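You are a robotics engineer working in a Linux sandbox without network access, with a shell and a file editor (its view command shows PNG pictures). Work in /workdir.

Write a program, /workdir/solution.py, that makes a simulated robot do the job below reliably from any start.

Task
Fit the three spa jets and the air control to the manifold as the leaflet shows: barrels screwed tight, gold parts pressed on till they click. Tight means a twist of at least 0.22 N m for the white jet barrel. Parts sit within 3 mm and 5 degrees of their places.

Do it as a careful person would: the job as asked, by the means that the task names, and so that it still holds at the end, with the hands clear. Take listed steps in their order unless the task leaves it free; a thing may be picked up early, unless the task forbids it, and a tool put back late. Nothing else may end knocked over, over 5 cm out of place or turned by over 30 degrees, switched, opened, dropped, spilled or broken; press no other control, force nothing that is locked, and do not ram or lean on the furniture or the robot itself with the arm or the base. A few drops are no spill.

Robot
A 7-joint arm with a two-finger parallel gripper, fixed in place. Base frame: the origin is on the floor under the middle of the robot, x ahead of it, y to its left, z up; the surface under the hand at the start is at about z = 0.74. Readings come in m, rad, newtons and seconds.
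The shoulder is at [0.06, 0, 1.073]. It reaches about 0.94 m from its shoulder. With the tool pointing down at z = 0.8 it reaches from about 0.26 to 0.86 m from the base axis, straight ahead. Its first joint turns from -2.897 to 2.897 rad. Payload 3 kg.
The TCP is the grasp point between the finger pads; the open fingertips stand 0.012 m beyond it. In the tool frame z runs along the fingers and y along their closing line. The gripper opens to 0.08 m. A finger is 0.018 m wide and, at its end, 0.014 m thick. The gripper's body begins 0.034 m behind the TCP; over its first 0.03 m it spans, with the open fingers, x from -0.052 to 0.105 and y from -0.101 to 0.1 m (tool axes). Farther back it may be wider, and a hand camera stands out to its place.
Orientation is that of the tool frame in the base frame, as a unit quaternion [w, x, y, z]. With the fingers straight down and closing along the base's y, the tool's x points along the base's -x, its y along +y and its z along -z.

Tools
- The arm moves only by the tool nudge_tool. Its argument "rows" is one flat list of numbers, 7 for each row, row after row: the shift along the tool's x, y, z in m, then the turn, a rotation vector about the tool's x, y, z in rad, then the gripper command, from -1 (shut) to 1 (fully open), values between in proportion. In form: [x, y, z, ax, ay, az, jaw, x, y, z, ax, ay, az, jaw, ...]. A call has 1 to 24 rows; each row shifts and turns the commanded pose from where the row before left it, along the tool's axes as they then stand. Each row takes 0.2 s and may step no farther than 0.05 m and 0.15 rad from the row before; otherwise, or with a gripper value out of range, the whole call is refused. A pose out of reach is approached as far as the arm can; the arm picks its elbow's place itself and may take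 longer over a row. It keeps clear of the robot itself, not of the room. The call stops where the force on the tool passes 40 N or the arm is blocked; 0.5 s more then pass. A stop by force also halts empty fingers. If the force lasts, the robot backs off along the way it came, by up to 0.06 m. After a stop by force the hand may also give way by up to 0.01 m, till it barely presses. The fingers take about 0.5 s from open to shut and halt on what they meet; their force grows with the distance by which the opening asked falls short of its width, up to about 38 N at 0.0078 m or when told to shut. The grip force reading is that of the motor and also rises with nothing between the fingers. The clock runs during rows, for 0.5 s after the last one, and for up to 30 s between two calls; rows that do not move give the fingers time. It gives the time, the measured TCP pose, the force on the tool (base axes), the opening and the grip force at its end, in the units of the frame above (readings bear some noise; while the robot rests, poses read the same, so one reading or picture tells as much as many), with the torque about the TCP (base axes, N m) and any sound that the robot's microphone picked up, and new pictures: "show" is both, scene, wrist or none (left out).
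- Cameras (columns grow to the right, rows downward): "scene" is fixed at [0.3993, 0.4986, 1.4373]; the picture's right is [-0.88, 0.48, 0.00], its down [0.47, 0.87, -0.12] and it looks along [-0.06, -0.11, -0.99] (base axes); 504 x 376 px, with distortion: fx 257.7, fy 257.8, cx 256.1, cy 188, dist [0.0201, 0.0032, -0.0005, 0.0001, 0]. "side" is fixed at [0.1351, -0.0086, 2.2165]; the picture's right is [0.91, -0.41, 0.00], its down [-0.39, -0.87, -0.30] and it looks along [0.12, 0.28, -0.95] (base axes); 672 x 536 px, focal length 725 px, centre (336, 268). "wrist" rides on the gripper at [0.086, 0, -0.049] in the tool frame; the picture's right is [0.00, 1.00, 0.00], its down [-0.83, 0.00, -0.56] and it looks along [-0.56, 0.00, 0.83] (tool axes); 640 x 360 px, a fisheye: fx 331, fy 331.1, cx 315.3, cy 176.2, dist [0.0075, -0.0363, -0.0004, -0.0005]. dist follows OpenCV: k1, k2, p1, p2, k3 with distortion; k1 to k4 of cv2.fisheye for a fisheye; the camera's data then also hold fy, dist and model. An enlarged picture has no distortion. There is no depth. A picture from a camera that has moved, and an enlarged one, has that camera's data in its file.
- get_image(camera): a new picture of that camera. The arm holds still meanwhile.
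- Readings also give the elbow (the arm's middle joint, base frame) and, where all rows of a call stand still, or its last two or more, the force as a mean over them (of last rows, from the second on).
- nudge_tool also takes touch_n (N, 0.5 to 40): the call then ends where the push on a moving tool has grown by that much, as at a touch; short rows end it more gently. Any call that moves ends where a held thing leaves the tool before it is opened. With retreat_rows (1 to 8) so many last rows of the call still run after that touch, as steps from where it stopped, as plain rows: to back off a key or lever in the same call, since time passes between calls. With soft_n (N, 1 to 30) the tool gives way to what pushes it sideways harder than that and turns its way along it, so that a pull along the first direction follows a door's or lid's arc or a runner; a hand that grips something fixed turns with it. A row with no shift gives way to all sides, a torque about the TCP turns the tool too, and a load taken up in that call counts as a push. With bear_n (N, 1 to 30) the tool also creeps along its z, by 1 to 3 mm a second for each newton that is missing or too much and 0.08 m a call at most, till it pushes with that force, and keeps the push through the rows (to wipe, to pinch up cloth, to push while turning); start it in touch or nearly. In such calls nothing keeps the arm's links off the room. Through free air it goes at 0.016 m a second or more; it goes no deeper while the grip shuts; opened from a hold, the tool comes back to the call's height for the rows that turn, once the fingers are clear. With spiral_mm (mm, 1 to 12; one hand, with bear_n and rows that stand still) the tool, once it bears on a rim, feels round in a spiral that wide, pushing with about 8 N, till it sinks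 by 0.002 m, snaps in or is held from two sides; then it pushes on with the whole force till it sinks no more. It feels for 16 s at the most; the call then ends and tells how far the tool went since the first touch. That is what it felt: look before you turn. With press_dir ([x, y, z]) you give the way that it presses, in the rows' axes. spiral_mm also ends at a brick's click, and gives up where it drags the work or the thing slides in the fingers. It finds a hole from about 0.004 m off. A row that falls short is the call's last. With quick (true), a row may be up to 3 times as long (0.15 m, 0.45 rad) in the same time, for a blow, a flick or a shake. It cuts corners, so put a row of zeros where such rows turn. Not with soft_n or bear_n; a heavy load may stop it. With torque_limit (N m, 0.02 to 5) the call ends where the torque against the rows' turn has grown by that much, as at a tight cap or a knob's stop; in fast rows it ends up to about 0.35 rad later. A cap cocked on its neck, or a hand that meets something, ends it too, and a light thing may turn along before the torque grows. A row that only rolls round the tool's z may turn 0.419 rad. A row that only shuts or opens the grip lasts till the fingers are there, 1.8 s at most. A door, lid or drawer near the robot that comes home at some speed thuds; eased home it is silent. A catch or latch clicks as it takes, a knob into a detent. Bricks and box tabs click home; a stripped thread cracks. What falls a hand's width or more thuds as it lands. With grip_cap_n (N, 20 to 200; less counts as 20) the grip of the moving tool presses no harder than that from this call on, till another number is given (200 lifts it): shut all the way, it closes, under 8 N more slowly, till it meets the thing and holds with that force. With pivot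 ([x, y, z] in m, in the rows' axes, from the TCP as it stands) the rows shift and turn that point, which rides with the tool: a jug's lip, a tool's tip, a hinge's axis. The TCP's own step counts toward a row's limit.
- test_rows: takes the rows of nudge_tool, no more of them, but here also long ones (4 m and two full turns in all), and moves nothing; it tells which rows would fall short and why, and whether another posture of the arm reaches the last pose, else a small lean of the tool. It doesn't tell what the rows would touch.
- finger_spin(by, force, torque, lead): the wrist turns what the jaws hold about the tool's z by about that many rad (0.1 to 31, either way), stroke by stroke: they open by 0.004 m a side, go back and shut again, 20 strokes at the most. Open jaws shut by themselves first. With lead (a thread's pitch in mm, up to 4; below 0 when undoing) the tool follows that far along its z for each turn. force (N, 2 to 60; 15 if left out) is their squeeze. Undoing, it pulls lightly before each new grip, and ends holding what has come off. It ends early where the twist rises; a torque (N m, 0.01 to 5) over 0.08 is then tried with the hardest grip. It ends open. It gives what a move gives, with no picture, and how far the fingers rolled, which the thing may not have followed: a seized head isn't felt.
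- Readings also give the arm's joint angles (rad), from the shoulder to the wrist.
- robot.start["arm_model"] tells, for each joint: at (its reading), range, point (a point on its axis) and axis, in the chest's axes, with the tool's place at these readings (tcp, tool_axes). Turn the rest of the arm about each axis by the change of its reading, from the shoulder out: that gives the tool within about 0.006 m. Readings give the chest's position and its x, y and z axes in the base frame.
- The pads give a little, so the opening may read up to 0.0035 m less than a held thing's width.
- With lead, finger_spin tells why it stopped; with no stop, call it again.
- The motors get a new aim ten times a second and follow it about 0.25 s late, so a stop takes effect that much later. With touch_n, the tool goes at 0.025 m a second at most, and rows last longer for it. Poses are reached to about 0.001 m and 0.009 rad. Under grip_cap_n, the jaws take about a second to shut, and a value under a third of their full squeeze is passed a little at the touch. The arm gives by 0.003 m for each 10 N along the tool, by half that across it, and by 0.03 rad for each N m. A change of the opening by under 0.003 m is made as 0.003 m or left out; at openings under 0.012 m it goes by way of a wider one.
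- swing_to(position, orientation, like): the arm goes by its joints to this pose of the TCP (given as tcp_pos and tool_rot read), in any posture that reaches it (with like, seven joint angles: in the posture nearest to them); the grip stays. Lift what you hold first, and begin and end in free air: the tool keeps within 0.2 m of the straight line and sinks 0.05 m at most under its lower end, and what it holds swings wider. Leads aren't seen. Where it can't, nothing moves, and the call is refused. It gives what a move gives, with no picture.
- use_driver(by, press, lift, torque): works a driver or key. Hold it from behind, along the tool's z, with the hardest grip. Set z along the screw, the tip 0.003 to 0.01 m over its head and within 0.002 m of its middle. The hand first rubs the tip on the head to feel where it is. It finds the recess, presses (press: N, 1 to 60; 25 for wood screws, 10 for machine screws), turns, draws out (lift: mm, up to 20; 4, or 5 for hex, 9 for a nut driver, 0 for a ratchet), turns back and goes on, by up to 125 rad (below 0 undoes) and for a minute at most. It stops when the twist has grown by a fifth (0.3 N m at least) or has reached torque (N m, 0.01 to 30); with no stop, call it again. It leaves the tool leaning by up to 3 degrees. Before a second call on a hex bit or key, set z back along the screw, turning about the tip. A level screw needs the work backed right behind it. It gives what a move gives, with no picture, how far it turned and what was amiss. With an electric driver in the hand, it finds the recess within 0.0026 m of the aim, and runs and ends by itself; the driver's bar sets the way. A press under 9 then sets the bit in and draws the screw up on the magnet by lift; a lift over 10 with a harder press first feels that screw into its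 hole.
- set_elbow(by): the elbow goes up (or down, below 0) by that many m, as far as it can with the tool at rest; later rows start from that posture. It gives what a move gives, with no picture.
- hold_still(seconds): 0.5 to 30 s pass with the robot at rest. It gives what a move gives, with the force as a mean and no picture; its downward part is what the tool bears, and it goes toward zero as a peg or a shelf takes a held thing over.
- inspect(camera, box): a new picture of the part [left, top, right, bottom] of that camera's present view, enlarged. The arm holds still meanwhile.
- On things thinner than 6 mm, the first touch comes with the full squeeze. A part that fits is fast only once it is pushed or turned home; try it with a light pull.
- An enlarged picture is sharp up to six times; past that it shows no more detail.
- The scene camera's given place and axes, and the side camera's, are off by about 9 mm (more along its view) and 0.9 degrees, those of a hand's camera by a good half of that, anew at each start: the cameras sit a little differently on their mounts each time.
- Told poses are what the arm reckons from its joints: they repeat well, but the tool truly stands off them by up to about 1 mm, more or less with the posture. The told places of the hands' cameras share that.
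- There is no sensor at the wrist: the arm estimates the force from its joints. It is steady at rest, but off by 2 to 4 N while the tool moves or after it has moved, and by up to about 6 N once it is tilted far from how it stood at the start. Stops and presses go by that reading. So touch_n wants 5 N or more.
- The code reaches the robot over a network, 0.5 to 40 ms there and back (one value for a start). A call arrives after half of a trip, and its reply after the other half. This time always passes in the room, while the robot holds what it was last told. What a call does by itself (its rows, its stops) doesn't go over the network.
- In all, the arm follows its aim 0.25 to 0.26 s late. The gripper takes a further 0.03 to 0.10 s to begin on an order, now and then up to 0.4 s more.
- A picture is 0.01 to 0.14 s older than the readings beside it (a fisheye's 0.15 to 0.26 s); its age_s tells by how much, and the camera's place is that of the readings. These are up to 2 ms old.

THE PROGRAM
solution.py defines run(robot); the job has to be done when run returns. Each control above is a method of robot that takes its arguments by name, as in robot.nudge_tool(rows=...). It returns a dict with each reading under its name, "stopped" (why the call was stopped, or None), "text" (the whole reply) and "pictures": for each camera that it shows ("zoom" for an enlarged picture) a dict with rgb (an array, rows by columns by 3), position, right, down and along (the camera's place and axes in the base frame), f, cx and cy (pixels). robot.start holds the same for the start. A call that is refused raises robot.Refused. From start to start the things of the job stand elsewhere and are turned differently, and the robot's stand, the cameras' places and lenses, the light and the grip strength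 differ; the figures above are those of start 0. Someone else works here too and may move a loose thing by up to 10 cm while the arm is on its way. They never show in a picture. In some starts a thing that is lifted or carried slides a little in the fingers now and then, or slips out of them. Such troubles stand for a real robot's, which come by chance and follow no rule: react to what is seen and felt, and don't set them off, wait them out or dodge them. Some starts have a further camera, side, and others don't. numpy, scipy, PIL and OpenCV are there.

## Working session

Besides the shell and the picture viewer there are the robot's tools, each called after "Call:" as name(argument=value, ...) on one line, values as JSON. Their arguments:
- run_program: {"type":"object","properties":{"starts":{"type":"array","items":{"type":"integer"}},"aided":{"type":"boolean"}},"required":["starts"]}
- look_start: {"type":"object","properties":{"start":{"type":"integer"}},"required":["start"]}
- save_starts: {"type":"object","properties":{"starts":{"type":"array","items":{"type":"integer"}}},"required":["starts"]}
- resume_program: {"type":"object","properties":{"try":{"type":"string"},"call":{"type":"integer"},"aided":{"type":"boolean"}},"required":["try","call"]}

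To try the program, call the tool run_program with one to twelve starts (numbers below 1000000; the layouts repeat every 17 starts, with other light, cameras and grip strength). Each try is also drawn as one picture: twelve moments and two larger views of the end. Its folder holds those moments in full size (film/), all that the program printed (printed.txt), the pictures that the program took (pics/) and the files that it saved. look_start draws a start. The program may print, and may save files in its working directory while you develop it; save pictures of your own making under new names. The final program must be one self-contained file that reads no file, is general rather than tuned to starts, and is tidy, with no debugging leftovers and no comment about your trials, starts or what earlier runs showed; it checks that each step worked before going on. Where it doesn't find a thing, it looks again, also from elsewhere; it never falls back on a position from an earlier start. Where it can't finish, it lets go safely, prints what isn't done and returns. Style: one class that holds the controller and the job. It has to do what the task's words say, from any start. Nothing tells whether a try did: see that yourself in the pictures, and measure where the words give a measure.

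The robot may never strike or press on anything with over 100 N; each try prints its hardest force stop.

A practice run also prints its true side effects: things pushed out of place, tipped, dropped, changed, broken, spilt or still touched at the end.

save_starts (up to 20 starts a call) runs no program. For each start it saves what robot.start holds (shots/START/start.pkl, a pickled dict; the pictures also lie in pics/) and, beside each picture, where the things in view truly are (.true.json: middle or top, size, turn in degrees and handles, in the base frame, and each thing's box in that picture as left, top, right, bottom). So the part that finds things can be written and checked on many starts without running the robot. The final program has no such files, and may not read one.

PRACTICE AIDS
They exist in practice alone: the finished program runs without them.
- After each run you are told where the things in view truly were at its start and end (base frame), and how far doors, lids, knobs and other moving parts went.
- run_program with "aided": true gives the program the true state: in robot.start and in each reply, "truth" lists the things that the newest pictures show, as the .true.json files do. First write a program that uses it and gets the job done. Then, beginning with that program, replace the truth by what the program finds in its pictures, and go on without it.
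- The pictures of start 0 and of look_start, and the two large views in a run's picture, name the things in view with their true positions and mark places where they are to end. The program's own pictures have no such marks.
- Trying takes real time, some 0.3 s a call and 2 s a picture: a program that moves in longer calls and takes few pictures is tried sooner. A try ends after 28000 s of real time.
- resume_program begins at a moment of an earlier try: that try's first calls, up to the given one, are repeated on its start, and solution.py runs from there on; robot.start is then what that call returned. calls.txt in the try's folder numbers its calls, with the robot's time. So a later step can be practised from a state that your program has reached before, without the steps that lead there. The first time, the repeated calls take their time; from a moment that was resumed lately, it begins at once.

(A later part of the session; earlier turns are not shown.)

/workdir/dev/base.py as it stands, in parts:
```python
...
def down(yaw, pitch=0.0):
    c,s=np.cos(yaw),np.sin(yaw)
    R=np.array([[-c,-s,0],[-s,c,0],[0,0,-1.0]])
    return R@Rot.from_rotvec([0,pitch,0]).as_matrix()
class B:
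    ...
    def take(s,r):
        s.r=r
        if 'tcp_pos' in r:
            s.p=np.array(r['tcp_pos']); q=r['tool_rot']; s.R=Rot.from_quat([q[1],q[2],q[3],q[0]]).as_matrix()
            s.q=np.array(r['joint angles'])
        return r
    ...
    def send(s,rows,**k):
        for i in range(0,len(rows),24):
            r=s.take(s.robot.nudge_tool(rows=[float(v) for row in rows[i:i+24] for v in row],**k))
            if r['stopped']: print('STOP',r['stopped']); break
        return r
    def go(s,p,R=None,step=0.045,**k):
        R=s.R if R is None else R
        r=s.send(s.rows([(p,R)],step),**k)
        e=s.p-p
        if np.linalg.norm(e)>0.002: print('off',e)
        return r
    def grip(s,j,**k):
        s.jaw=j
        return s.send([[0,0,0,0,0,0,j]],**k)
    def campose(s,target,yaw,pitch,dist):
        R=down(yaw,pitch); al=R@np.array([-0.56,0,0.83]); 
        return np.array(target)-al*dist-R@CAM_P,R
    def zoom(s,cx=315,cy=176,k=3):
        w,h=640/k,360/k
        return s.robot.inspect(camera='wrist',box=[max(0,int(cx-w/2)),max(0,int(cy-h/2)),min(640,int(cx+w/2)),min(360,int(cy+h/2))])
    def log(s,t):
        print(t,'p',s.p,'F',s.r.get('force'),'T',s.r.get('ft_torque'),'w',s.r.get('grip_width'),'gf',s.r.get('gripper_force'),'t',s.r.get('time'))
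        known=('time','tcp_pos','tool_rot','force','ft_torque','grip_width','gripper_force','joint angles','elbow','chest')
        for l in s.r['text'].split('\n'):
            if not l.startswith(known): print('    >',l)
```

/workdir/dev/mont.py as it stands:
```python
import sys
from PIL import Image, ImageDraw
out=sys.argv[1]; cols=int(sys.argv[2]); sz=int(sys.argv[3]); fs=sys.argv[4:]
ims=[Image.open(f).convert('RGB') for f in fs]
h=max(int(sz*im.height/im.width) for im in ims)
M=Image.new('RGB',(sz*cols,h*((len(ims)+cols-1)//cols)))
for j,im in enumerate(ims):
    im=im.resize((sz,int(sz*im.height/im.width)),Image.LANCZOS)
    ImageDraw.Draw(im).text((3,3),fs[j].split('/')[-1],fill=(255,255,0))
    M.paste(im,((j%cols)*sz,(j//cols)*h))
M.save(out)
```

View /workdir/pics/a.png

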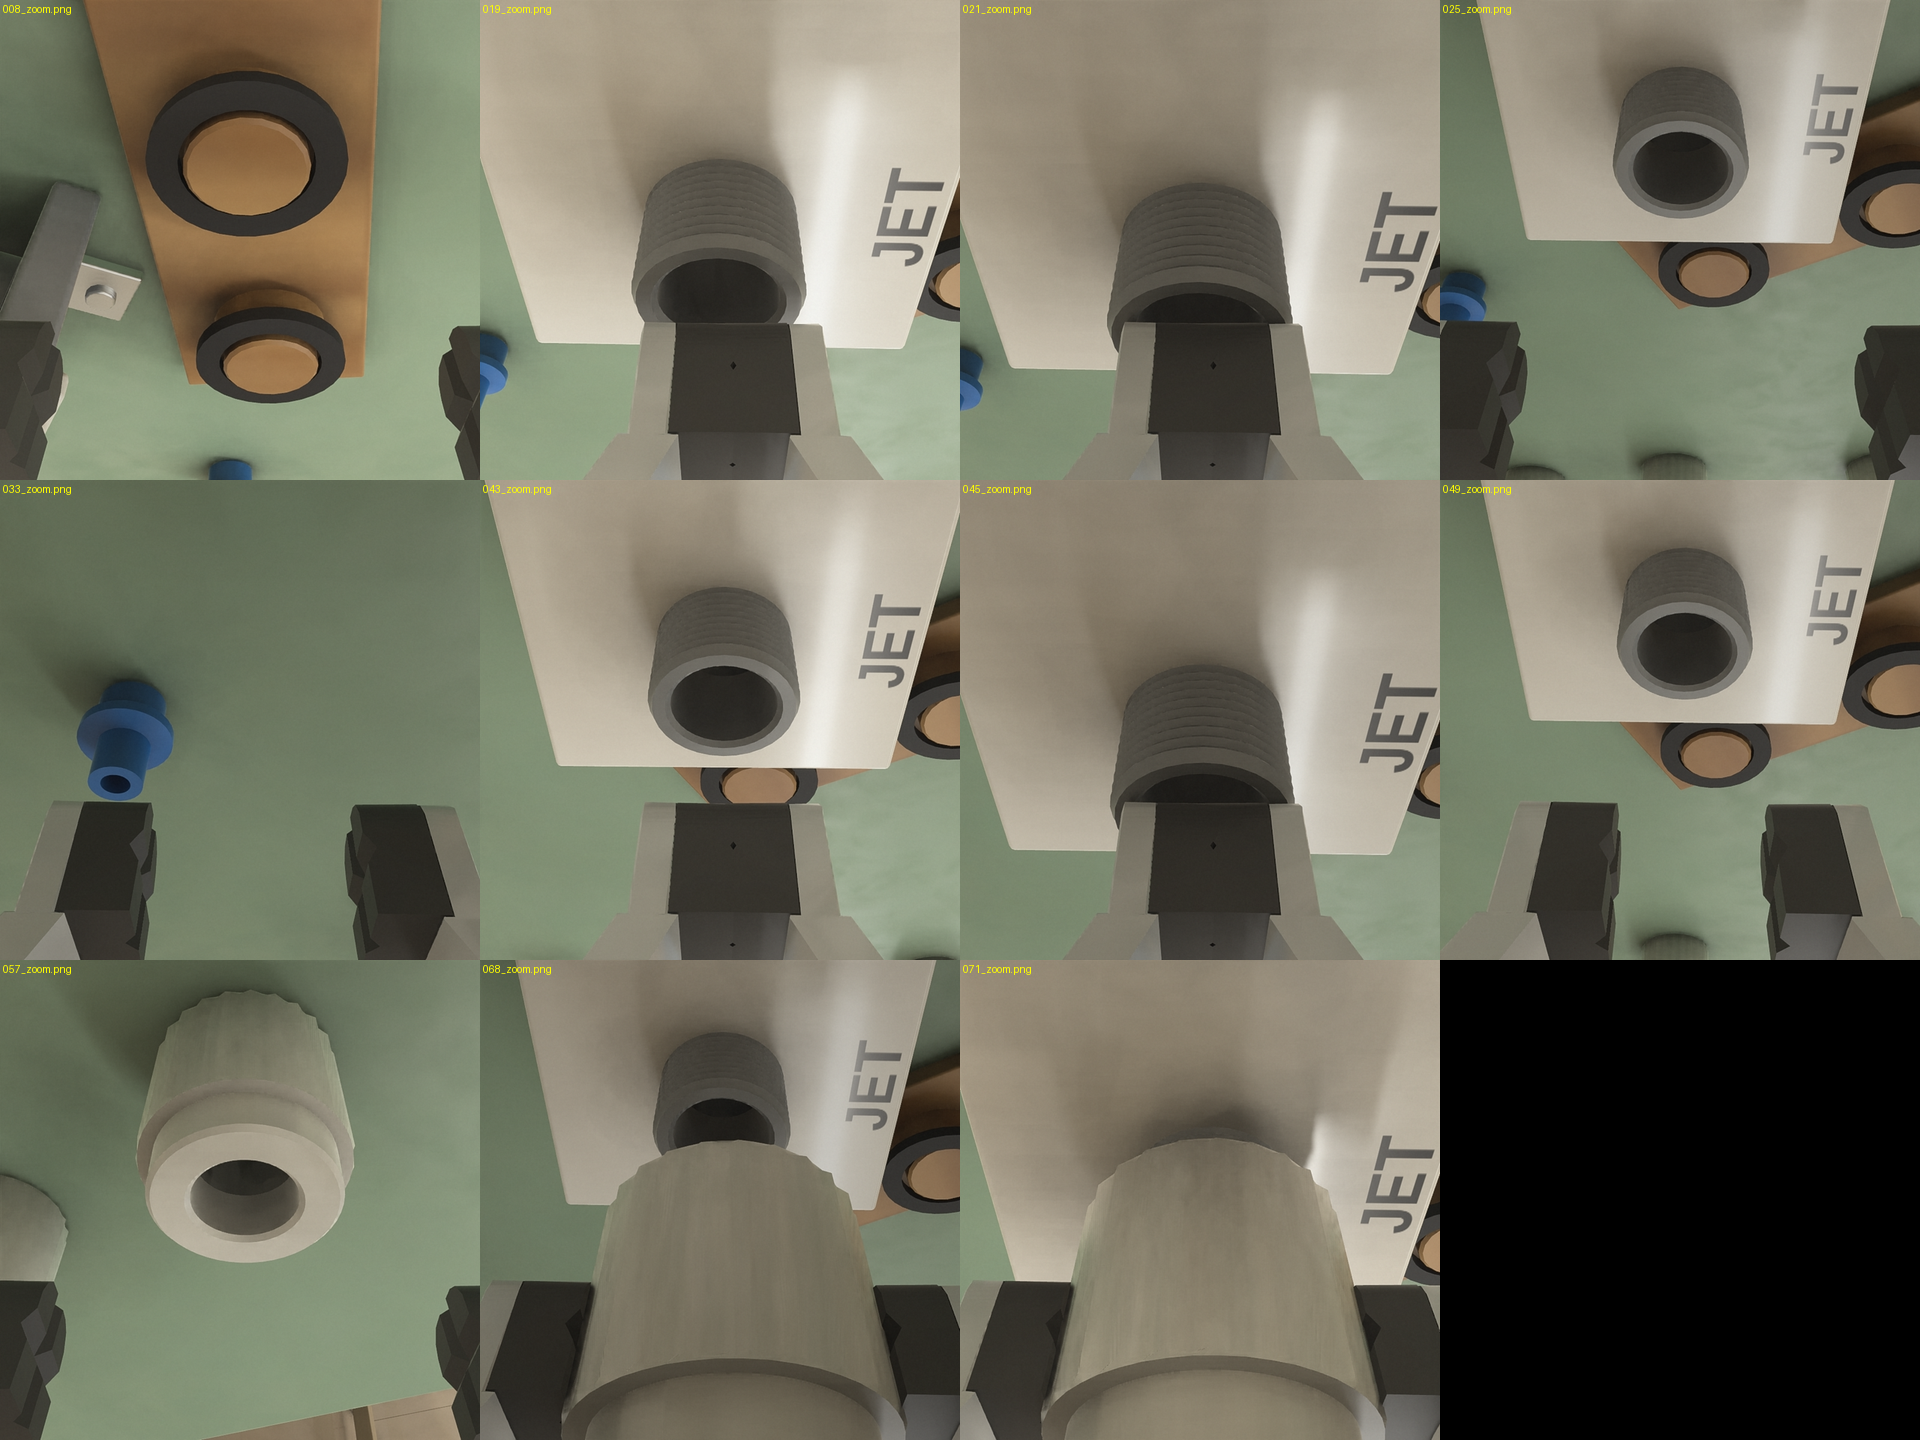

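```bash
cd /workdir; head -24 dev/t3.log | tail -20; cat > dev/e5.py <<'E'
D=-np.array([0.00075,0.0005,0])
J0=np.array([0.3331,0.4364,0.801]); J3=np.array([0.5072,0.2626,0.801])
PORT=[J0+(J3-J0)*k/3-D for k in range(4)]
YP=np.arctan2(*(J0-J3)[1::-1])
class E(B):
    def __init__(s,robot):
        super().__init__(robot); s.cp,s.cR=s.p,s.R
        if robot.start['gripper_force']>5: s.jaw=-1
    def yaw(s):
        az=np.arctan2(s.p[1],s.p[0]-0.06); y=np.arctan2(-s.R[0,1],s.R[1,1])
        return az+(y-az+2.356)%(2*np.pi)-2.356
    def to(s,p,yaw=None,step=0.045,**k):
        y0=s.yaw(); yaw=y0 if yaw is None else yaw; n=int(abs(yaw-y0)/1.0)+1; p=np.array(p,float)
        s.p,s.R=s.cp,s.cR
        rows=s.rows([(s.p+(p-s.p)*i/n,down(y0+(yaw-y0)*i/n)) for i in range(1,n+1)],step)
        if not k: rows+=[[0]*6+[s.jaw]]*2
        r=s.send(rows,**k)
        if r['stopped'] or 'bear_n' in k: s.cp,s.cR=s.p,s.R
        else:
            e=s.p-p; rv=Rot.from_matrix(s.R@down(yaw).T).as_rotvec()
            print('   err',e*1e3,rv*1e3)
            s.cp=p+0.3*e; s.cR=Rot.from_rotvec(0.3*rv).as_matrix()@down(yaw)
        return r
    def hz(s):
        r=s.robot.inspect(camera='wrist',box=[195,120,435,360]); s.truth=r.get('truth'); return r
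    def pick(s,P,h,w,yaw,name=None):
        s.jaw=min(1,(w+0.016)/0.04-1); P=np.array(P)-D
        s.to([*s.p[:2],0.93]); s.to([*P[:2],0.93],yaw); s.to(P+[0,0,h+0.05],yaw)
        if name:
            t=s.robot.get_image(camera='wrist')['truth']; c=min((np.array(a['centre']) for a in t if name in a['name']),key=lambda c:np.linalg.norm(c-P))
            if np.linalg.norm((c-P)[:2])>0.003: P[:2]=c[:2]+[0.0002,0.0002]; print('moved',P); s.to(P+[0,0,h+0.05],yaw)
        s.hz()
        s.to(P+[0,0,h],yaw,step=0.02); s.log('down')
        s.grip(-1); s.log('grip')
        s.to(P+[0,0,h+0.01],yaw,step=0.004); s.to([*P[:2],0.93],yaw); s.log('up')
    def hover(s,k,z):
        s.to([*PORT[k][:2],max(0.93,0.801+z+0.01)],YP); s.to(PORT[k]+[0,0,z],YP); s.log('hover'); s.hz()
    def drop(s,k,z,touch=8,**kw):
        s.to([*PORT[k][:2],0.801+z],YP,step=0.003,touch_n=touch,**kw); s.log('touch z=%.1f'%((s.p[2]-0.801)*1e3))
    def free(s,w):
        s.grip((w+0.008)/0.04-1); s.log('open'); s.to(s.p+[0,0,0.04],step=0.02); s.hz()
def run(robot):
    b=E(robot)
    b.pick([0.227,0.4247,0.758],0.009,0.046,1.2,'gasket')
    b.hover(0,0.009+0.028); b.drop(0,0.008); b.hz(); b.free(0.046)
    b.pick([0.304,0.6117,0.74],0.029,0.015,1.9,'nozzle')
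    b.hover(0,0.029+0.028); b.drop(0,0.029+0.004); b.hz(); b.free(0.015)
    b.pick([0.097,0.6757,0.74],0.028,0.045,1.9,'barrel')
    b.hover(0,0.028+0.043); b.drop(0,0.028+0.002); b.hz()
E
cat dev/base.py dev/e5.py > solution.py
```

```text
barrel (15.40,-0.00) (22.66,0.00) (22.70,32.42) (22.22,34.82) (19.17,34.79) (19.15,43.82) (18.15,44.88) (11.56,44.86) (10.52,43.82) (10.56,33.14) (15.50,34.00)
gasket (17.00,0.00) (23.00,-0.00) (23.02,4.07) (15.57,3.63)
nozzle (4.00,0.00) (9.31,-0.00) (9.97,0.70) (9.98,12.00) (13.51,11.63) (13.56,14.73) (7.51,16.21) (7.24,28.81) (3.95,28.82)
port (10.50,-0.00) (15.09,0.00) (15.09,18.08) (14.08,20.14) (11.52,20.15) (10.50,19.12)
air (10.50,0.00) (15.09,-0.00) (15.10,19.16) (14.11,20.25) (11.55,20.22) (10.51,19.20)
ring (20.49,0.00) (28.64,-0.01) (28.65,12.31) (26.12,21.58) (13.21,25.63) (13.34,22.21) (19.00,15.00)
cap (4.00,0.00) (20.17,0.01) (20.25,11.83) (17.17,19.52) (-0.00,21.50) (0.00,12.00) (4.00,12.00)
spout (5.40,0.00) (8.77,0.00) (10.07,1.21) (9.94,7.00) (13.14,8.13) (14.05,14.55) (12.61,19.00) (7.53,25.11) (7.55,33.16) (5.46,33.16)
spool (0.00,-0.00) (9.78,-0.00) (9.82,0.84) (10.02,15.00) (14.04,15.91) (13.96,27.35) (4.01,28.01) (4.03,39.07) (3.02,40.10) (-0.00,39.70)
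barrel [0.097  0.6757 0.7401]
gasket [0.227  0.4247 0.758 ]
gasket2 [0.2477 0.5017 0.758 ]
nozzle [0.304  0.6116 0.74  ]
port [0.3332 0.4364 0.8012]
air [0.5071 0.2626 0.8012]
ring [0.4663 0.1657 0.7399]
cap [0.5531 0.0922 0.7401]
spout [0.6647 0.0445 0.74  ]
spool [0.7726 0.3005 0.74  ]
barrel off mm [-0.1715  0.2832] told d [-0.0588 -0.7457] [-0.7056 -0.4657 -0.0868]
```

Call:
run_program(starts=[0], aided=true)

```text
start 0: the program ran to its end; ended at 57 s after 48 calls; force stops 0; side effects: jet barrel0 is still touched; picture: runs/009_start0/film.png
truly, at the start (base frame, m): black gasket middle [0.207, 0.348, 0.76], turned -15.0 degrees; blue nozzle middle [0.062, 0.459, 0.754], turned -35.0 degrees; silver ball spout middle [0.665, 0.045, 0.756], turned -129.0 degrees; black gasket middle [0.228, 0.425, 0.76], turned -15.0 degrees; blue nozzle middle [0.431, 0.459, 0.754], turned -23.0 degrees; silver ball spout middle [0.631, -0.072, 0.756], turned -118.0 degrees; black gasket middle [0.248, 0.503, 0.76], turned -15.0 degrees; blue nozzle middle [0.305, 0.612, 0.754], turned 34.0 degrees; silver ball spout middle [0.547, 0.434, 0.756], turned -144.0 degrees; red air spool middle [0.773, 0.301, 0.76], turned 47.0 degrees; white jet barrel middle [0.097, 0.676, 0.763], turned -88.0 degrees; gold face ring middle [0.354, 0.234, 0.752], turned 128.0 degrees; white jet barrel middle [0.003, 0.575, 0.763], turned -66.0 degrees; gold face ring middle [0.467, 0.166, 0.752], turned -51.0 degrees; white jet barrel middle [0.152, 0.759, 0.763], turned -80.0 degrees; gold face ring middle [0.783, 0.158, 0.752], turned 145.0 degrees
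truly, at the end (base frame, m): black gasket middle [0.206, 0.349, 0.76], turned -14.0 degrees; blue nozzle middle [0.062, 0.459, 0.754], turned -35.0 degrees; silver ball spout middle [0.665, 0.045, 0.756], turned -129.0 degrees; black gasket middle [0.333, 0.437, 0.804], turned 56.0 degrees; blue nozzle middle [0.431, 0.459, 0.754], turned -23.0 degrees; silver ball spout middle [0.631, -0.072, 0.756], turned -118.0 degrees; black gasket middle [0.245, 0.504, 0.76], turned -14.0 degrees; blue nozzle middle [0.333, 0.437, 0.824], turned 60.0 degrees; silver ball spout middle [0.547, 0.434, 0.756], turned -144.0 degrees; red air spool middle [0.773, 0.301, 0.76], turned 47.0 degrees; white jet barrel middle [0.334, 0.437, 0.835], turned -61.0 degrees; gold face ring middle [0.354, 0.234, 0.752], turned 128.0 degrees; white jet barrel middle [0.003, 0.575, 0.763], turned -66.0 degrees; gold face ring middle [0.467, 0.166, 0.752], turned -51.0 degrees; white jet barrel middle [0.152, 0.759, 0.763], turned -80.0 degrees; gold face ring middle [0.783, 0.158, 0.752], turned 145.0 degrees
-0.24, 0.67]
    > joints allow a turn about the tool's z of: [4.189, -2.967]
STOP stopped in row 8: the force on the tool changed by as much as was asked; the commanded pose now lies on the row's line, as far along as the tool got
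touch z=38.0 p [0.334  0.4372 0.839 ] F [1.2, -0.9, 1.9] T [0.0, 0.09, -0.11] w 0.0138 gf 37.6 t 36.2
    > joints allow a turn about the tool's z of: [4.189, -2.967]
    > stopped in row 8: the force on the tool changed by as much as was asked; the commanded pose now lies on the row's line, as far along as the tool got
open p [0.3339 0.437  0.8386] F [-0.4, -1.1, 0.7] T [-0.03, 0.07, -0.09] w 0.0228 gf 0.0 t 37.1
    > mean force: [0.23, -0.97, 1.0]
    > joints allow a turn about the tool's z of: [4.189, -2.967]
   err [-0.3 -0.2 -0.4] [ 0.7671  1.8457 -0.0007]
   err [-0.4  0.1  0.3] [ 2.6154  1.0797 10.0048]
   err [-0.75 -0.2  -1.  ] [-2.79   -0.4634  1.7911]
   err [ 0.15 -0.9  -0.4 ] [-2.79   -0.4634  1.7911]
   err [ 0.35 -0.7  -0.4 ] [-2.79   -0.4634  1.7911]
down p [0.0981 0.6755 0.7676] F [0.1, -0.8, -1.3] T [0.2, 0.04, -0.03] w 0.0607 gf 0.1 t 45.3
    > mean force: [0.15, -0.53, -1.47]
    > joints allow a turn about the tool's z of: [2.967, -3.665]
grip p [0.0981 0.6755 0.7675] F [0.1, -0.6, -1.3] T [0.19, 0.05, -0.07] w 0.0432 gf 38.2 t 46.7
    > mean force: [0.21, -0.65, -1.26]
    > joints allow a turn about the tool's z of: [2.967, -3.665]
   err [-0.05  0.    0.1 ] [-2.79   -0.4634  1.7911]
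   err [-0.25 -0.3  -0.1 ] [ 3.2534 -2.3265  1.7911]
up p [0.0975 0.6759 0.9299] F [0.3, -0.8, -0.3] T [-0.03, 0.04, -0.12] w 0.0435 gf 38.2 t 49.9
    > mean force: [0.05, -1.53, 0.51]
    > joints allow a turn about the tool's z of: [2.793, -3.665]
   err [-0.15 -0.4  -0.1 ] [-0.7648 -1.8487 -3.9691]
   err [-0.35 -0.3  -0.4 ] [-0.7648 -1.8487 -3.9691]
hover p [0.3335 0.4366 0.8716] F [-0.4, -2.8, -0.1] T [0.17, -0.16, -0.18] w 0.0432 gf 37.6 t 53.7
    > mean force: [0.04, -1.61, 0.08]
    > joints allow a turn about the tool's z of: [4.014, -2.443]
STOP stopped in row 13: the force on the tool changed by as much as was asked; the commanded pose now lies on the row's line, as far along as the tool got
touch z=38.6 p [0.3338 0.4366 0.8396] F [0.5, 0.1, 0.2] T [-0.06, 0.06, -0.06] w 0.0432 gf 37.6 t 56.8
    > joints allow a turn about the tool's z of: [4.189, -2.967]
    > stopped in row 13: the force on the tool changed by as much as was asked; the commanded pose now lies on the row's line, as far along as the tool got
```

```bash
cd /workdir; grep -v "joints allow\|mean force" runs/009*/printed.txt; tail -3 runs/009*/calls.txt; python3 dev/mont.py pics/a.png 4 480 runs/009*/pics/*zoom.png
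```

```text
   err [-0.4 -0.5  0.4] [0. 0. 0.]
   err [0.15 0.2  0.3 ] [-1.1294  1.6508  0.9692]
   err [-0.15  0.   -0.1 ] [-1.1294  1.6508  0.9692]
   err [0.15 0.2  0.4 ] [-2.1722 -3.9095  0.9692]
down p [0.2279 0.4254 0.7674] F [1.6, 0.0, 3.7] T [-0.22, 0.02, 0.0] w 0.0621 gf 0.1 t 7.7
grip p [0.228  0.4252 0.7672] F [0.0, -1.6, 3.6] T [-0.15, -0.11, -0.1] w 0.0446 gf 37.7 t 9.1
   err [ 0.25 -0.4  -0.3 ] [ 0.6076 -4.4284  2.6185]
   err [ 0.55 -0.3  -0.3 ] [ 0.6076 -4.4284  2.6185]
up p [0.2283 0.4249 0.9297] F [0.4, -0.9, 1.1] T [-0.03, 0.02, 0.0] w 0.0202 gf 38.1 t 12.3
   err [ 0.35 -0.2  -0.5 ] [ 1.5298  3.6979 -8.4326]
   err [ 0.15 -0.6  -0.3 ] [1.5294 3.6967 0.4929]
hover p [0.334  0.4363 0.8377] F [-0.5, -2.2, 2.3] T [0.05, 0.03, -0.08] w 0.0202 gf 37.5 t 16.8
STOP stopped in row 5: the force on the tool changed by as much as was asked; the commanded pose now lies on the row's line, as far along as the tool got
touch z=33.4 p [0.3348 0.4371 0.8344] F [-1.8, -0.8, 3.8] T [-0.25, -0.15, 0.04] w 0.0202 gf 37.8 t 18.2
    > stopped in row 5: the force on the tool changed by as much as was asked; the commanded pose now lies on the row's line, as far along as the tool got
open p [0.3339 0.4362 0.834 ] F [-1.6, -0.6, 0.8] T [-0.08, 0.01, 0.0] w 0.0543 gf 0.0 t 19.2
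   err [-1.2 -0.4 -0.5] [-2.2927 -5.5457 -0.0028]
   err [-0.9 -0.7 -0.5] [-2.2927 -5.5457 -0.0064]
   err [-0.45 -0.1  -0.4 ] [-3.7177  5.1177 -0.9991]
   err [-0.15 -0.3   0.2 ] [ 0.      0.     -0.9991]
   err [-0.45 -0.2  -0.2 ] [0.     0.     1.7911]
down p [0.3043 0.612  0.7688] F [-0.5, -0.1, 1.5] T [-0.04, 0.08, -0.12] w 0.0313 gf 0.1 t 26.6
grip p [0.3043 0.612  0.7689] F [-0.6, -0.3, 1.6] T [0.0, 0.06, -0.12] w 0.0138 gf 37.5 t 27.5
   err [-0.95 -0.2  -0.3 ] [0.     0.     1.7911]
   err [ 0.35 -0.3   0.5 ] [ 0.      0.     -0.9991]
up p [0.3051 0.6119 0.9305] F [2.1, -0.2, -1.0] T [-0.16, 0.22, -0.16] w 0.0138 gf 38.2 t 30.7
   err [-0.15 -0.2   0.  ] [ 0.7641  1.847  -3.2014]
   err [-0.05 -0.3  -0.1 ] [ 0.7641  1.847  -3.2014]
hover p [0.3338 0.4366 0.8579] F [1.9, -0.1, 1.3] T [-0.19, 0.28, -0.09] w 0.0138 gf 37.9 t 33.7
STOP stopped in row 8: the force on the tool changed by as much as was asked; the commanded pose now lies on the row's line, as far along as the tool got
touch z=38.0 p [0.334  0.4372 0.839 ] F [1.2, -0.9, 1.9] T [0.0, 0.09, -0.11] w 0.0138 gf 37.6 t 36.2
    > stopped in row 8: the force on the tool changed by as much as was asked; the commanded pose now lies on the row's line, as far along as the tool got
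open p [0.3339 0.437  0.8386] F [-0.4, -1.1, 0.7] T [-0.03, 0.07, -0.09] w 0.0228 gf 0.0 t 37.1
   err [-0.3 -0.2 -0.4] [ 0.7671  1.8457 -0.0007]
   err [-0.4  0.1  0.3] [ 2.6154  1.0797 10.0048]
   err [-0.75 -0.2  -1.  ] [-2.79   -0.4634  1.7911]
   err [ 0.15 -0.9  -0.4 ] [-2.79   -0.4634  1.7911]
   err [ 0.35 -0.7  -0.4 ] [-2.79   -0.4634  1.7911]
down p [0.0981 0.6755 0.7676] F [0.1, -0.8, -1.3] T [0.2, 0.04, -0.03] w 0.0607 gf 0.1 t 45.3
grip p [0.0981 0.6755 0.7675] F [0.1, -0.6, -1.3] T [0.19, 0.05, -0.07] w 0.0432 gf 38.2 t 46.7
   err [-0.05  0.    0.1 ] [-2.79   -0.4634  1.7911]
   err [-0.25 -0.3  -0.1 ] [ 3.2534 -2.3265  1.7911]
up p [0.0975 0.6759 0.9299] F [0.3, -0.8, -0.3] T [-0.03, 0.04, -0.12] w 0.0435 gf 38.2 t 49.9
   err [-0.15 -0.4  -0.1 ] [-0.7648 -1.8487 -3.9691]
   err [-0.35 -0.3  -0.4 ] [-0.7648 -1.8487 -3.9691]
hover p [0.3335 0.4366 0.8716] F [-0.4, -2.8, -0.1] T [0.17, -0.16, -0.18] w 0.0432 gf 37.6 t 53.7
STOP stopped in row 13: the force on the tool changed by as much as was asked; the commanded pose now lies on the row's line, as far along as the tool got
touch z=38.6 p [0.3338 0.4366 0.8396] F [0.5, 0.1, 0.2] T [-0.06, 0.06, -0.06] w 0.0432 gf 37.6 t 56.8
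    > stopped in row 13: the force on the tool changed by as much as was asked; the commanded pose now lies on the row's line, as far along as the tool got
46 53.7 s inspect
47 56.8 s nudge_tool
48 56.8 s inspect
```

View /workdir/pics/a.png

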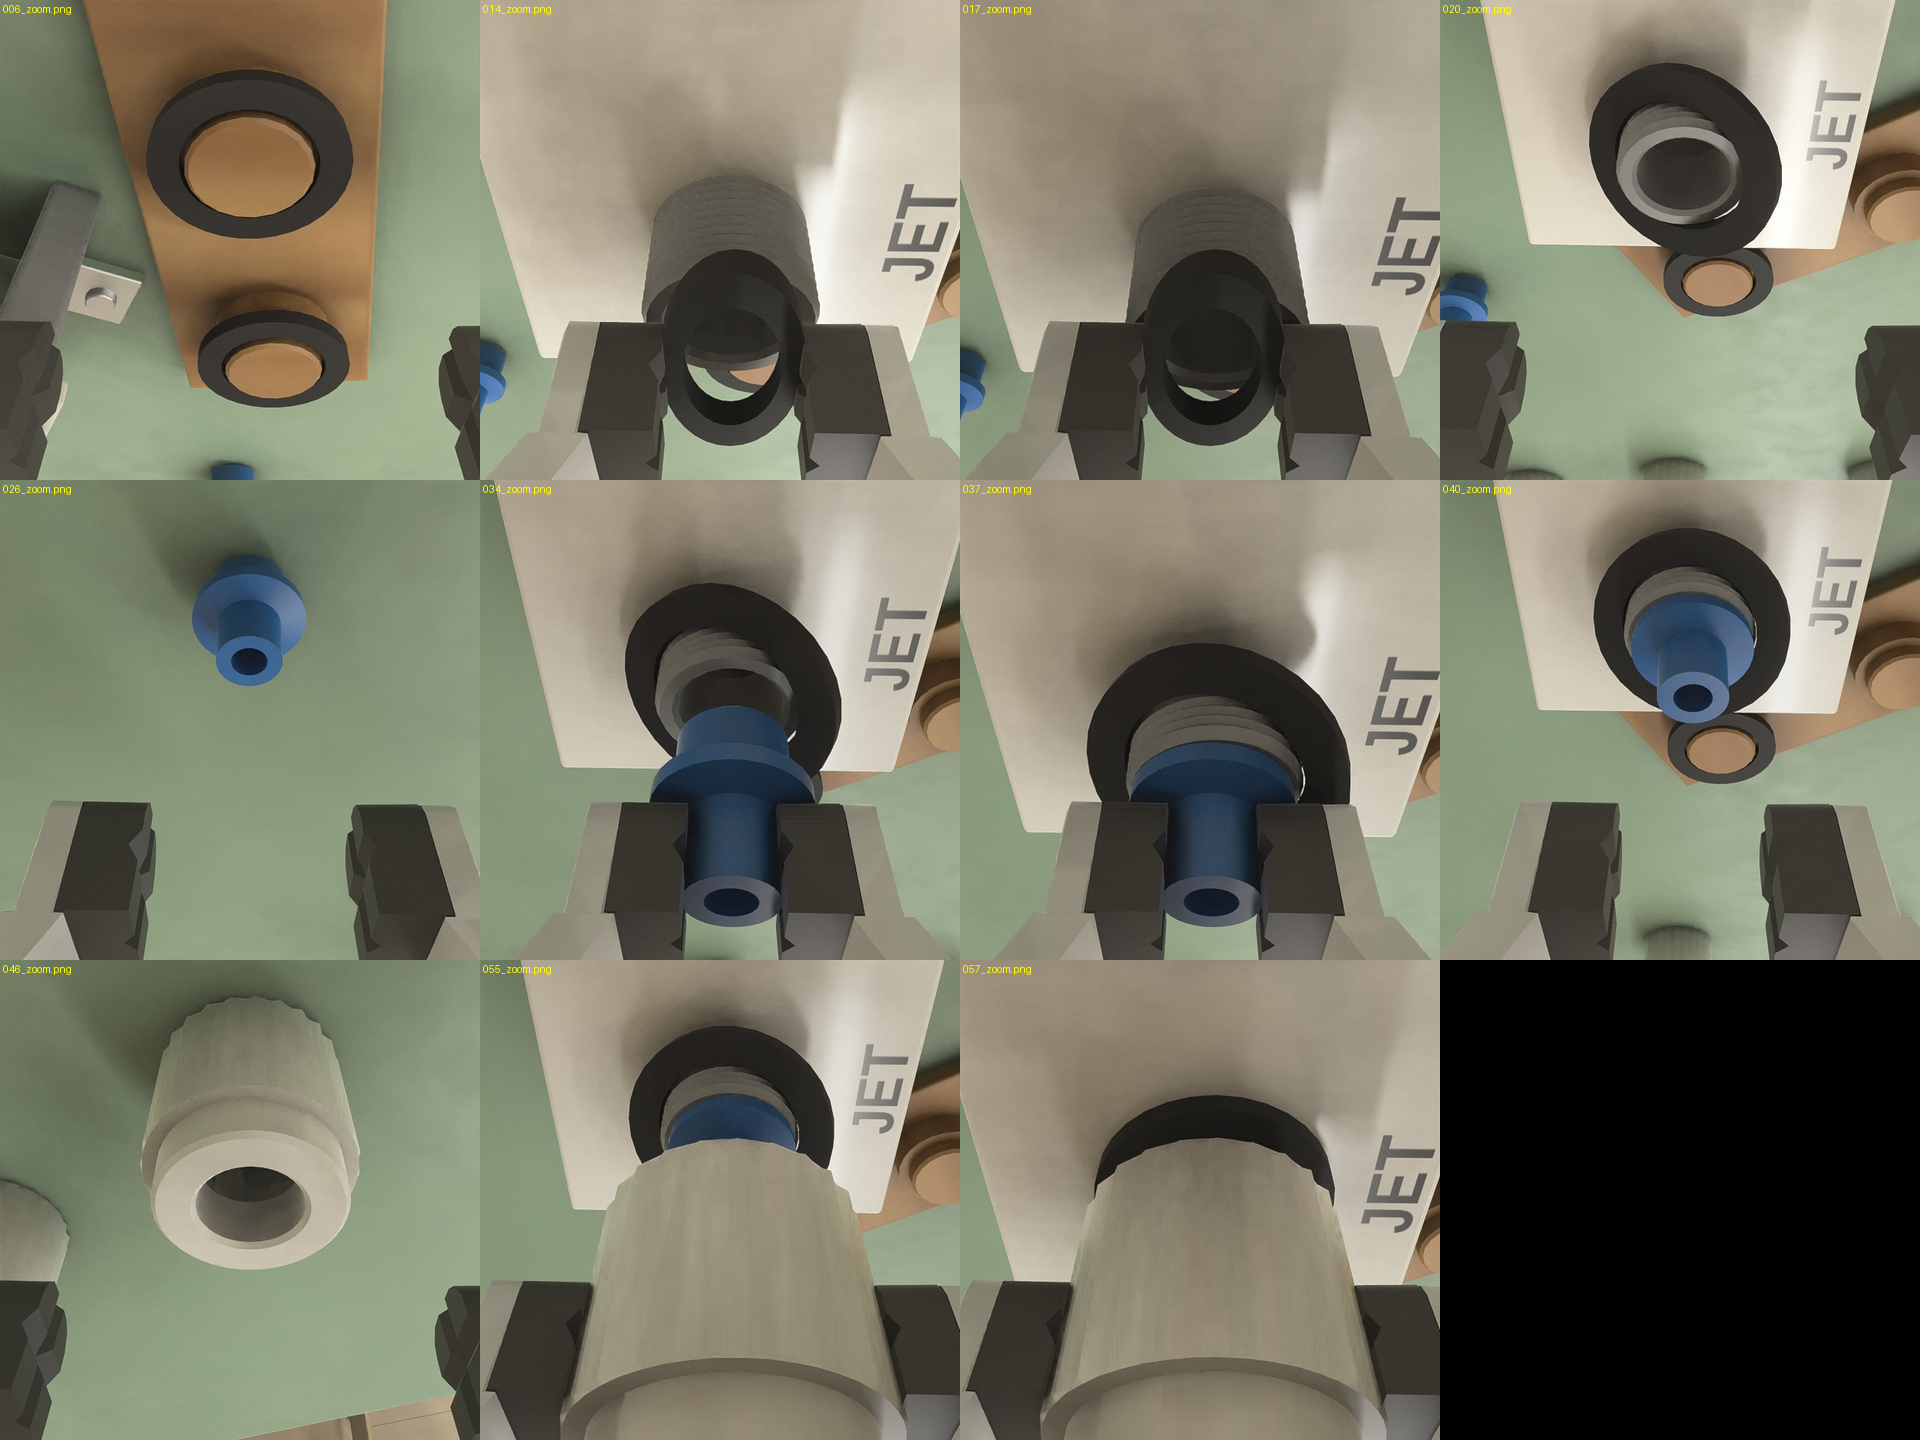

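```bash
cd /workdir; python3 - <<'E'
s=open('dev/e5.py').read()
open('dev/e5lib.py','w').write(s[:s.index('def run')])
E
cat > dev/e6.py <<'E'
def run(robot):
    b=E(robot)
    for i in range(6):
        t=time.time()
        b.take(robot.finger_spin(by=10,force=15,torque=0.3,lead=2.0)); b.log('spin z=%.1f'%((b.p[2]-0.801)*1e3)); print(b.q,{k:v for k,v in b.r.items() if k not in('text','truth')})
        b.hz(); print([t for t in b.truth if 'barrel' in t['name'] and t['centre'][2]>0.8])
        if 'twist' in b.r['text'] and 'no stop' not in b.r['text'] and i>1: break
E
cat dev/base.py dev/e5lib.py dev/e6.py > solution.py
```

```text
(no output)
```

Call:
resume_program(try="runs/009_start0", call=47, aided=true)

```text
start 0: the program ran to its end; ended at 150 s after 6 calls; force stops 0; side effects: none; picture: runs/010_start0/film.png
truly, at the start (base frame, m): black gasket middle [0.207, 0.348, 0.76], turned -15.0 degrees; blue nozzle middle [0.062, 0.459, 0.754], turned -35.0 degrees; silver ball spout middle [0.665, 0.045, 0.756], turned -129.0 degrees; black gasket middle [0.228, 0.425, 0.76], turned -15.0 degrees; blue nozzle middle [0.431, 0.459, 0.754], turned -23.0 degrees; silver ball spout middle [0.631, -0.072, 0.756], turned -118.0 degrees; black gasket middle [0.248, 0.503, 0.76], turned -15.0 degrees; blue nozzle middle [0.305, 0.612, 0.754], turned 34.0 degrees; silver ball spout middle [0.547, 0.434, 0.756], turned -144.0 degrees; red air spool middle [0.773, 0.301, 0.76], turned 47.0 degrees; white jet barrel middle [0.097, 0.676, 0.763], turned -88.0 degrees; gold face ring middle [0.354, 0.234, 0.752], turned 128.0 degrees; white jet barrel middle [0.003, 0.575, 0.763], turned -66.0 degrees; gold face ring middle [0.467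, 0.166, 0.752], turned -51.0 degrees; white jet barrel middle [0.152, 0.759, 0.763], turned -80.0 degrees; gold face ring middle [0.783, 0.158, 0.752], turned 145.0 degrees
truly, at the end (base frame, m): black gasket middle [0.206, 0.349, 0.76], turned -14.0 degrees; blue nozzle middle [0.062, 0.459, 0.754], turned -35.0 degrees; silver ball spout middle [0.665, 0.045, 0.756], turned -129.0 degrees; black gasket middle [0.333, 0.437, 0.804], turned 56.0 degrees; blue nozzle middle [0.431, 0.459, 0.754], turned -23.0 degrees; silver ball spout middle [0.631, -0.072, 0.756], turned -118.0 degrees; black gasket middle [0.245, 0.504, 0.76], turned -14.0 degrees; blue nozzle middle [0.333, 0.437, 0.824], turned 60.0 degrees; silver ball spout middle [0.547, 0.434, 0.756], turned -144.0 degrees; red air spool middle [0.773, 0.301, 0.76], turned 47.0 degrees; white jet barrel middle [0.334, 0.437, 0.829], turned -75.0 degrees; gold face ring middle [0.354, 0.234, 0.752], turned 128.0 degrees; white jet barrel middle [0.003, 0.575, 0.763], turned -66.0 degrees; gold face ring middle [0.467, 0.166, 0.752], turned -51.0 degrees; white jet barrel middle [0.152, 0.759, 0.763], turned -80.0 degrees; gold face ring middle [0.783, 0.158, 0.752], turned 145.0 degrees
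-0.22], 'grip_width': 0.0662, 'gripper_force': 0.0, 'joint angles': [1.613, 0.386, -0.564, 2.328, 0.417, 0.52, 2.082], 'elbow': [0.096, 0.1851, 1.34], 'chest position': [0.0001, -0.0001, 1.0729], 'chest axes': [[1.0, 0.0, 0.0], [0.0, 1.0, 0.0], [0.0, 0.0, 1.0]], 'fingers rolled': 10.001, 'strokes': 4, 'pictures': {}}
[{'name': 'white jet barrel', 'centre': [0.334, 0.437, 0.832], 'size': [0.045, 0.045, 0.046], 'yaw': 87.0, 'tilt': 0, 'foot_top_z': [0.809, 0.855]}]
spin z=32.9 p [0.3341 0.4364 0.8339] F [0.0, 0.1, 0.7] T [0.0, 0.14, 0.06] w 0.0653 gf 0.0 t 137.6
    > mean force: [0.2, 0.2, 0.61]
    > fingers rolled: 8.587
    > strokes: 5
    > stopped: the twist at the wrist rose to the torque asked for
[ 1.197  0.332 -0.175  2.346  0.11   0.469  0.934] {'stopped': 'the twist at the wrist rose to the torque asked for', 'time': 137.6, 'tcp_pos': [0.3341, 0.4364, 0.8339], 'tool_rot': [0.004, -0.001, 1.0, 0.0], 'force': [0.0, 0.1, 0.7], 'mean force': [0.2, 0.2, 0.61], 'ft_torque': [0.0, 0.14, 0.06], 'grip_width': 0.0653, 'gripper_force': 0.0, 'joint angles': [1.197, 0.332, -0.175, 2.346, 0.11, 0.469, 0.934], 'elbow': [0.139, 0.162, 1.345], 'chest position': [0.0001, -0.0001, 1.0729], 'chest axes': [[1.0, 0.0, 0.0], [0.0, 1.0, 0.0], [0.0, 0.0, 1.0]], 'fingers rolled': 8.587, 'strokes': 5, 'pictures': {}}
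[{'name': 'white jet barrel', 'centre': [0.334, 0.437, 0.829], 'size': [0.045, 0.045, 0.046], 'yaw': -74.0, 'tilt': 0, 'foot_top_z': [0.806, 0.852]}]
spin z=33.0 p [0.3345 0.4364 0.834 ] F [-0.5, -0.4, -0.2] T [-0.04, -0.06, -0.17] w 0.0653 gf 0.1 t 149.9
    > mean force: [-0.28, -0.39, -0.03]
    > fingers rolled: 0.0
    > strokes: 2
    > stopped: the twist at the wrist rose to the torque asked for
[ 1.194  0.332 -0.169  2.344  0.106  0.471  0.946] {'stopped': 'the twist at the wrist rose to the torque asked for', 'time': 149.9, 'tcp_pos': [0.3345, 0.4364, 0.834], 'tool_rot': [0.003, 0.004, 1.0, -0.001], 'force': [-0.5, -0.4, -0.2], 'mean force': [-0.28, -0.39, -0.03], 'ft_torque': [-0.04, -0.06, -0.17], 'grip_width': 0.0653, 'gripper_force': 0.1, 'joint angles': [1.194, 0.332, -0.169, 2.344, 0.106, 0.471, 0.946], 'elbow': [0.139, 0.162, 1.345], 'chest position': [0.0001, -0.0001, 1.0729], 'chest axes': [[1.0, 0.0, 0.0], [0.0, 1.0, 0.0], [0.0, 0.0, 1.0]], 'fingers rolled': 0.0, 'strokes': 2, 'pictures': {}}
[{'name': 'white jet barrel', 'centre': [0.334, 0.437, 0.829], 'size': [0.045, 0.045, 0.046], 'yaw': -75.0, 'tilt': 0, 'foot_top_z': [0.806, 0.852]}]
```

```bash
cd /workdir; cat runs/010*/printed.txt; tail -13 runs/010*/calls.txt
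```

```text
spin z=35.8 p [0.334  0.4364 0.8368] F [1.3, -1.6, 0.6] T [0.06, -0.05, -0.22] w 0.0662 gf 0.0 t 89.0
    > mean force: [1.14, -1.55, 0.58]
    > fingers rolled: 10.001
    > strokes: 4
[ 1.613  0.386 -0.564  2.328  0.417  0.52   2.082] {'stopped': None, 'time': 89.0, 'tcp_pos': [0.334, 0.4364, 0.8368], 'tool_rot': [0.0, 0.631, 0.775, 0.0], 'force': [1.3, -1.6, 0.6], 'mean force': [1.14, -1.55, 0.58], 'ft_torque': [0.06, -0.05, -0.22], 'grip_width': 0.0662, 'gripper_force': 0.0, 'joint angles': [1.613, 0.386, -0.564, 2.328, 0.417, 0.52, 2.082], 'elbow': [0.096, 0.1851, 1.34], 'chest position': [0.0001, -0.0001, 1.0729], 'chest axes': [[1.0, 0.0, 0.0], [0.0, 1.0, 0.0], [0.0, 0.0, 1.0]], 'fingers rolled': 10.001, 'strokes': 4, 'pictures': {}}
[{'name': 'white jet barrel', 'centre': [0.334, 0.437, 0.832], 'size': [0.045, 0.045, 0.046], 'yaw': 87.0, 'tilt': 0, 'foot_top_z': [0.809, 0.855]}]
spin z=32.9 p [0.3341 0.4364 0.8339] F [0.0, 0.1, 0.7] T [0.0, 0.14, 0.06] w 0.0653 gf 0.0 t 137.6
    > mean force: [0.2, 0.2, 0.61]
    > fingers rolled: 8.587
    > strokes: 5
    > stopped: the twist at the wrist rose to the torque asked for
[ 1.197  0.332 -0.175  2.346  0.11   0.469  0.934] {'stopped': 'the twist at the wrist rose to the torque asked for', 'time': 137.6, 'tcp_pos': [0.3341, 0.4364, 0.8339], 'tool_rot': [0.004, -0.001, 1.0, 0.0], 'force': [0.0, 0.1, 0.7], 'mean force': [0.2, 0.2, 0.61], 'ft_torque': [0.0, 0.14, 0.06], 'grip_width': 0.0653, 'gripper_force': 0.0, 'joint angles': [1.197, 0.332, -0.175, 2.346, 0.11, 0.469, 0.934], 'elbow': [0.139, 0.162, 1.345], 'chest position': [0.0001, -0.0001, 1.0729], 'chest axes': [[1.0, 0.0, 0.0], [0.0, 1.0, 0.0], [0.0, 0.0, 1.0]], 'fingers rolled': 8.587, 'strokes': 5, 'pictures': {}}
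[{'name': 'white jet barrel', 'centre': [0.334, 0.437, 0.829], 'size': [0.045, 0.045, 0.046], 'yaw': -74.0, 'tilt': 0, 'foot_top_z': [0.806, 0.852]}]
spin z=33.0 p [0.3345 0.4364 0.834 ] F [-0.5, -0.4, -0.2] T [-0.04, -0.06, -0.17] w 0.0653 gf 0.1 t 149.9
    > mean force: [-0.28, -0.39, -0.03]
    > fingers rolled: 0.0
    > strokes: 2
    > stopped: the twist at the wrist rose to the torque asked for
[ 1.194  0.332 -0.169  2.344  0.106  0.471  0.946] {'stopped': 'the twist at the wrist rose to the torque asked for', 'time': 149.9, 'tcp_pos': [0.3345, 0.4364, 0.834], 'tool_rot': [0.003, 0.004, 1.0, -0.001], 'force': [-0.5, -0.4, -0.2], 'mean force': [-0.28, -0.39, -0.03], 'ft_torque': [-0.04, -0.06, -0.17], 'grip_width': 0.0653, 'gripper_force': 0.1, 'joint angles': [1.194, 0.332, -0.169, 2.344, 0.106, 0.471, 0.946], 'elbow': [0.139, 0.162, 1.345], 'chest position': [0.0001, -0.0001, 1.0729], 'chest axes': [[1.0, 0.0, 0.0], [0.0, 1.0, 0.0], [0.0, 0.0, 1.0]], 'fingers rolled': 0.0, 'strokes': 2, 'pictures': {}}
[{'name': 'white jet barrel', 'centre': [0.334, 0.437, 0.829], 'size': [0.045, 0.045, 0.046], 'yaw': -75.0, 'tilt': 0, 'foot_top_z': [0.806, 0.852]}]
41 46.7 s nudge_tool
42 48.2 s nudge_tool
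43 49.9 s nudge_tool
44 52.4 s nudge_tool
45 53.7 s nudge_tool
46 53.7 s inspect
47 56.8 s nudge_tool
48 89.0 s finger_spin
49 89.0 s inspect
50 137.6 s finger_spin
51 137.6 s inspect
52 149.9 s finger_spin
53 149.9 s inspect
```

```bash
cd /workdir; cat > dev/e6.py <<'E'
def press(b,k,z):
    for f in (12,20,30):
        b.drop(k,z,f)
        if 'click' in b.r['text']: break
    print({k:v for k,v in b.r.items() if k not in('text','truth')})
def run(robot):
    b=E(robot); b.jaw=0.63
    b.to(b.p+[0,0,0.1])
    b.pick([0.6646,0.0445,0.74],0.0375,0.015,0.9,'spout')
    b.hover(0,0.0375+0.057); b.drop(0,0.0375+0.036); b.hz(); b.free(0.015)
    b.pick([0.4663,0.1657,0.74],0.0145,0.057,0.8,'ring')
    b.hover(0,0.0145+0.082); b.drop(0,0.0145+0.034); press(b,0,0.0145+0.028); b.hz(); b.free(0.057)
    b.pick([0.7727,0.3005,0.74],0.028,0.028,0.8,'spool')
    b.hover(3,0.028+0.028); b.drop(3,0.028+0.0); b.hz(); b.free(0.028)
    b.pick([0.5531,0.0922,0.74],0.0145,0.04,0.8)
    b.hover(3,0.0145+0.052); b.drop(3,0.0145+0.028); press(b,3,0.0145+0.022); b.hz(); b.free(0.04)
    b.to(b.p+[0,0,0.1])
    for k in (0,3):
        p,R=b.campose(PORT[k]+[0,0,0.035],0.8,-0.5,0.25); b.go(p,R); robot.hold_still(seconds=0.5); b.zoom(k=4)
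    print([t for t in robot.get_image(camera='scene')['truth'] if t['centre'][2]>0.8])
E
cat dev/base.py dev/e5lib.py dev/e6.py > solution.py
```

```text
(no output)
```

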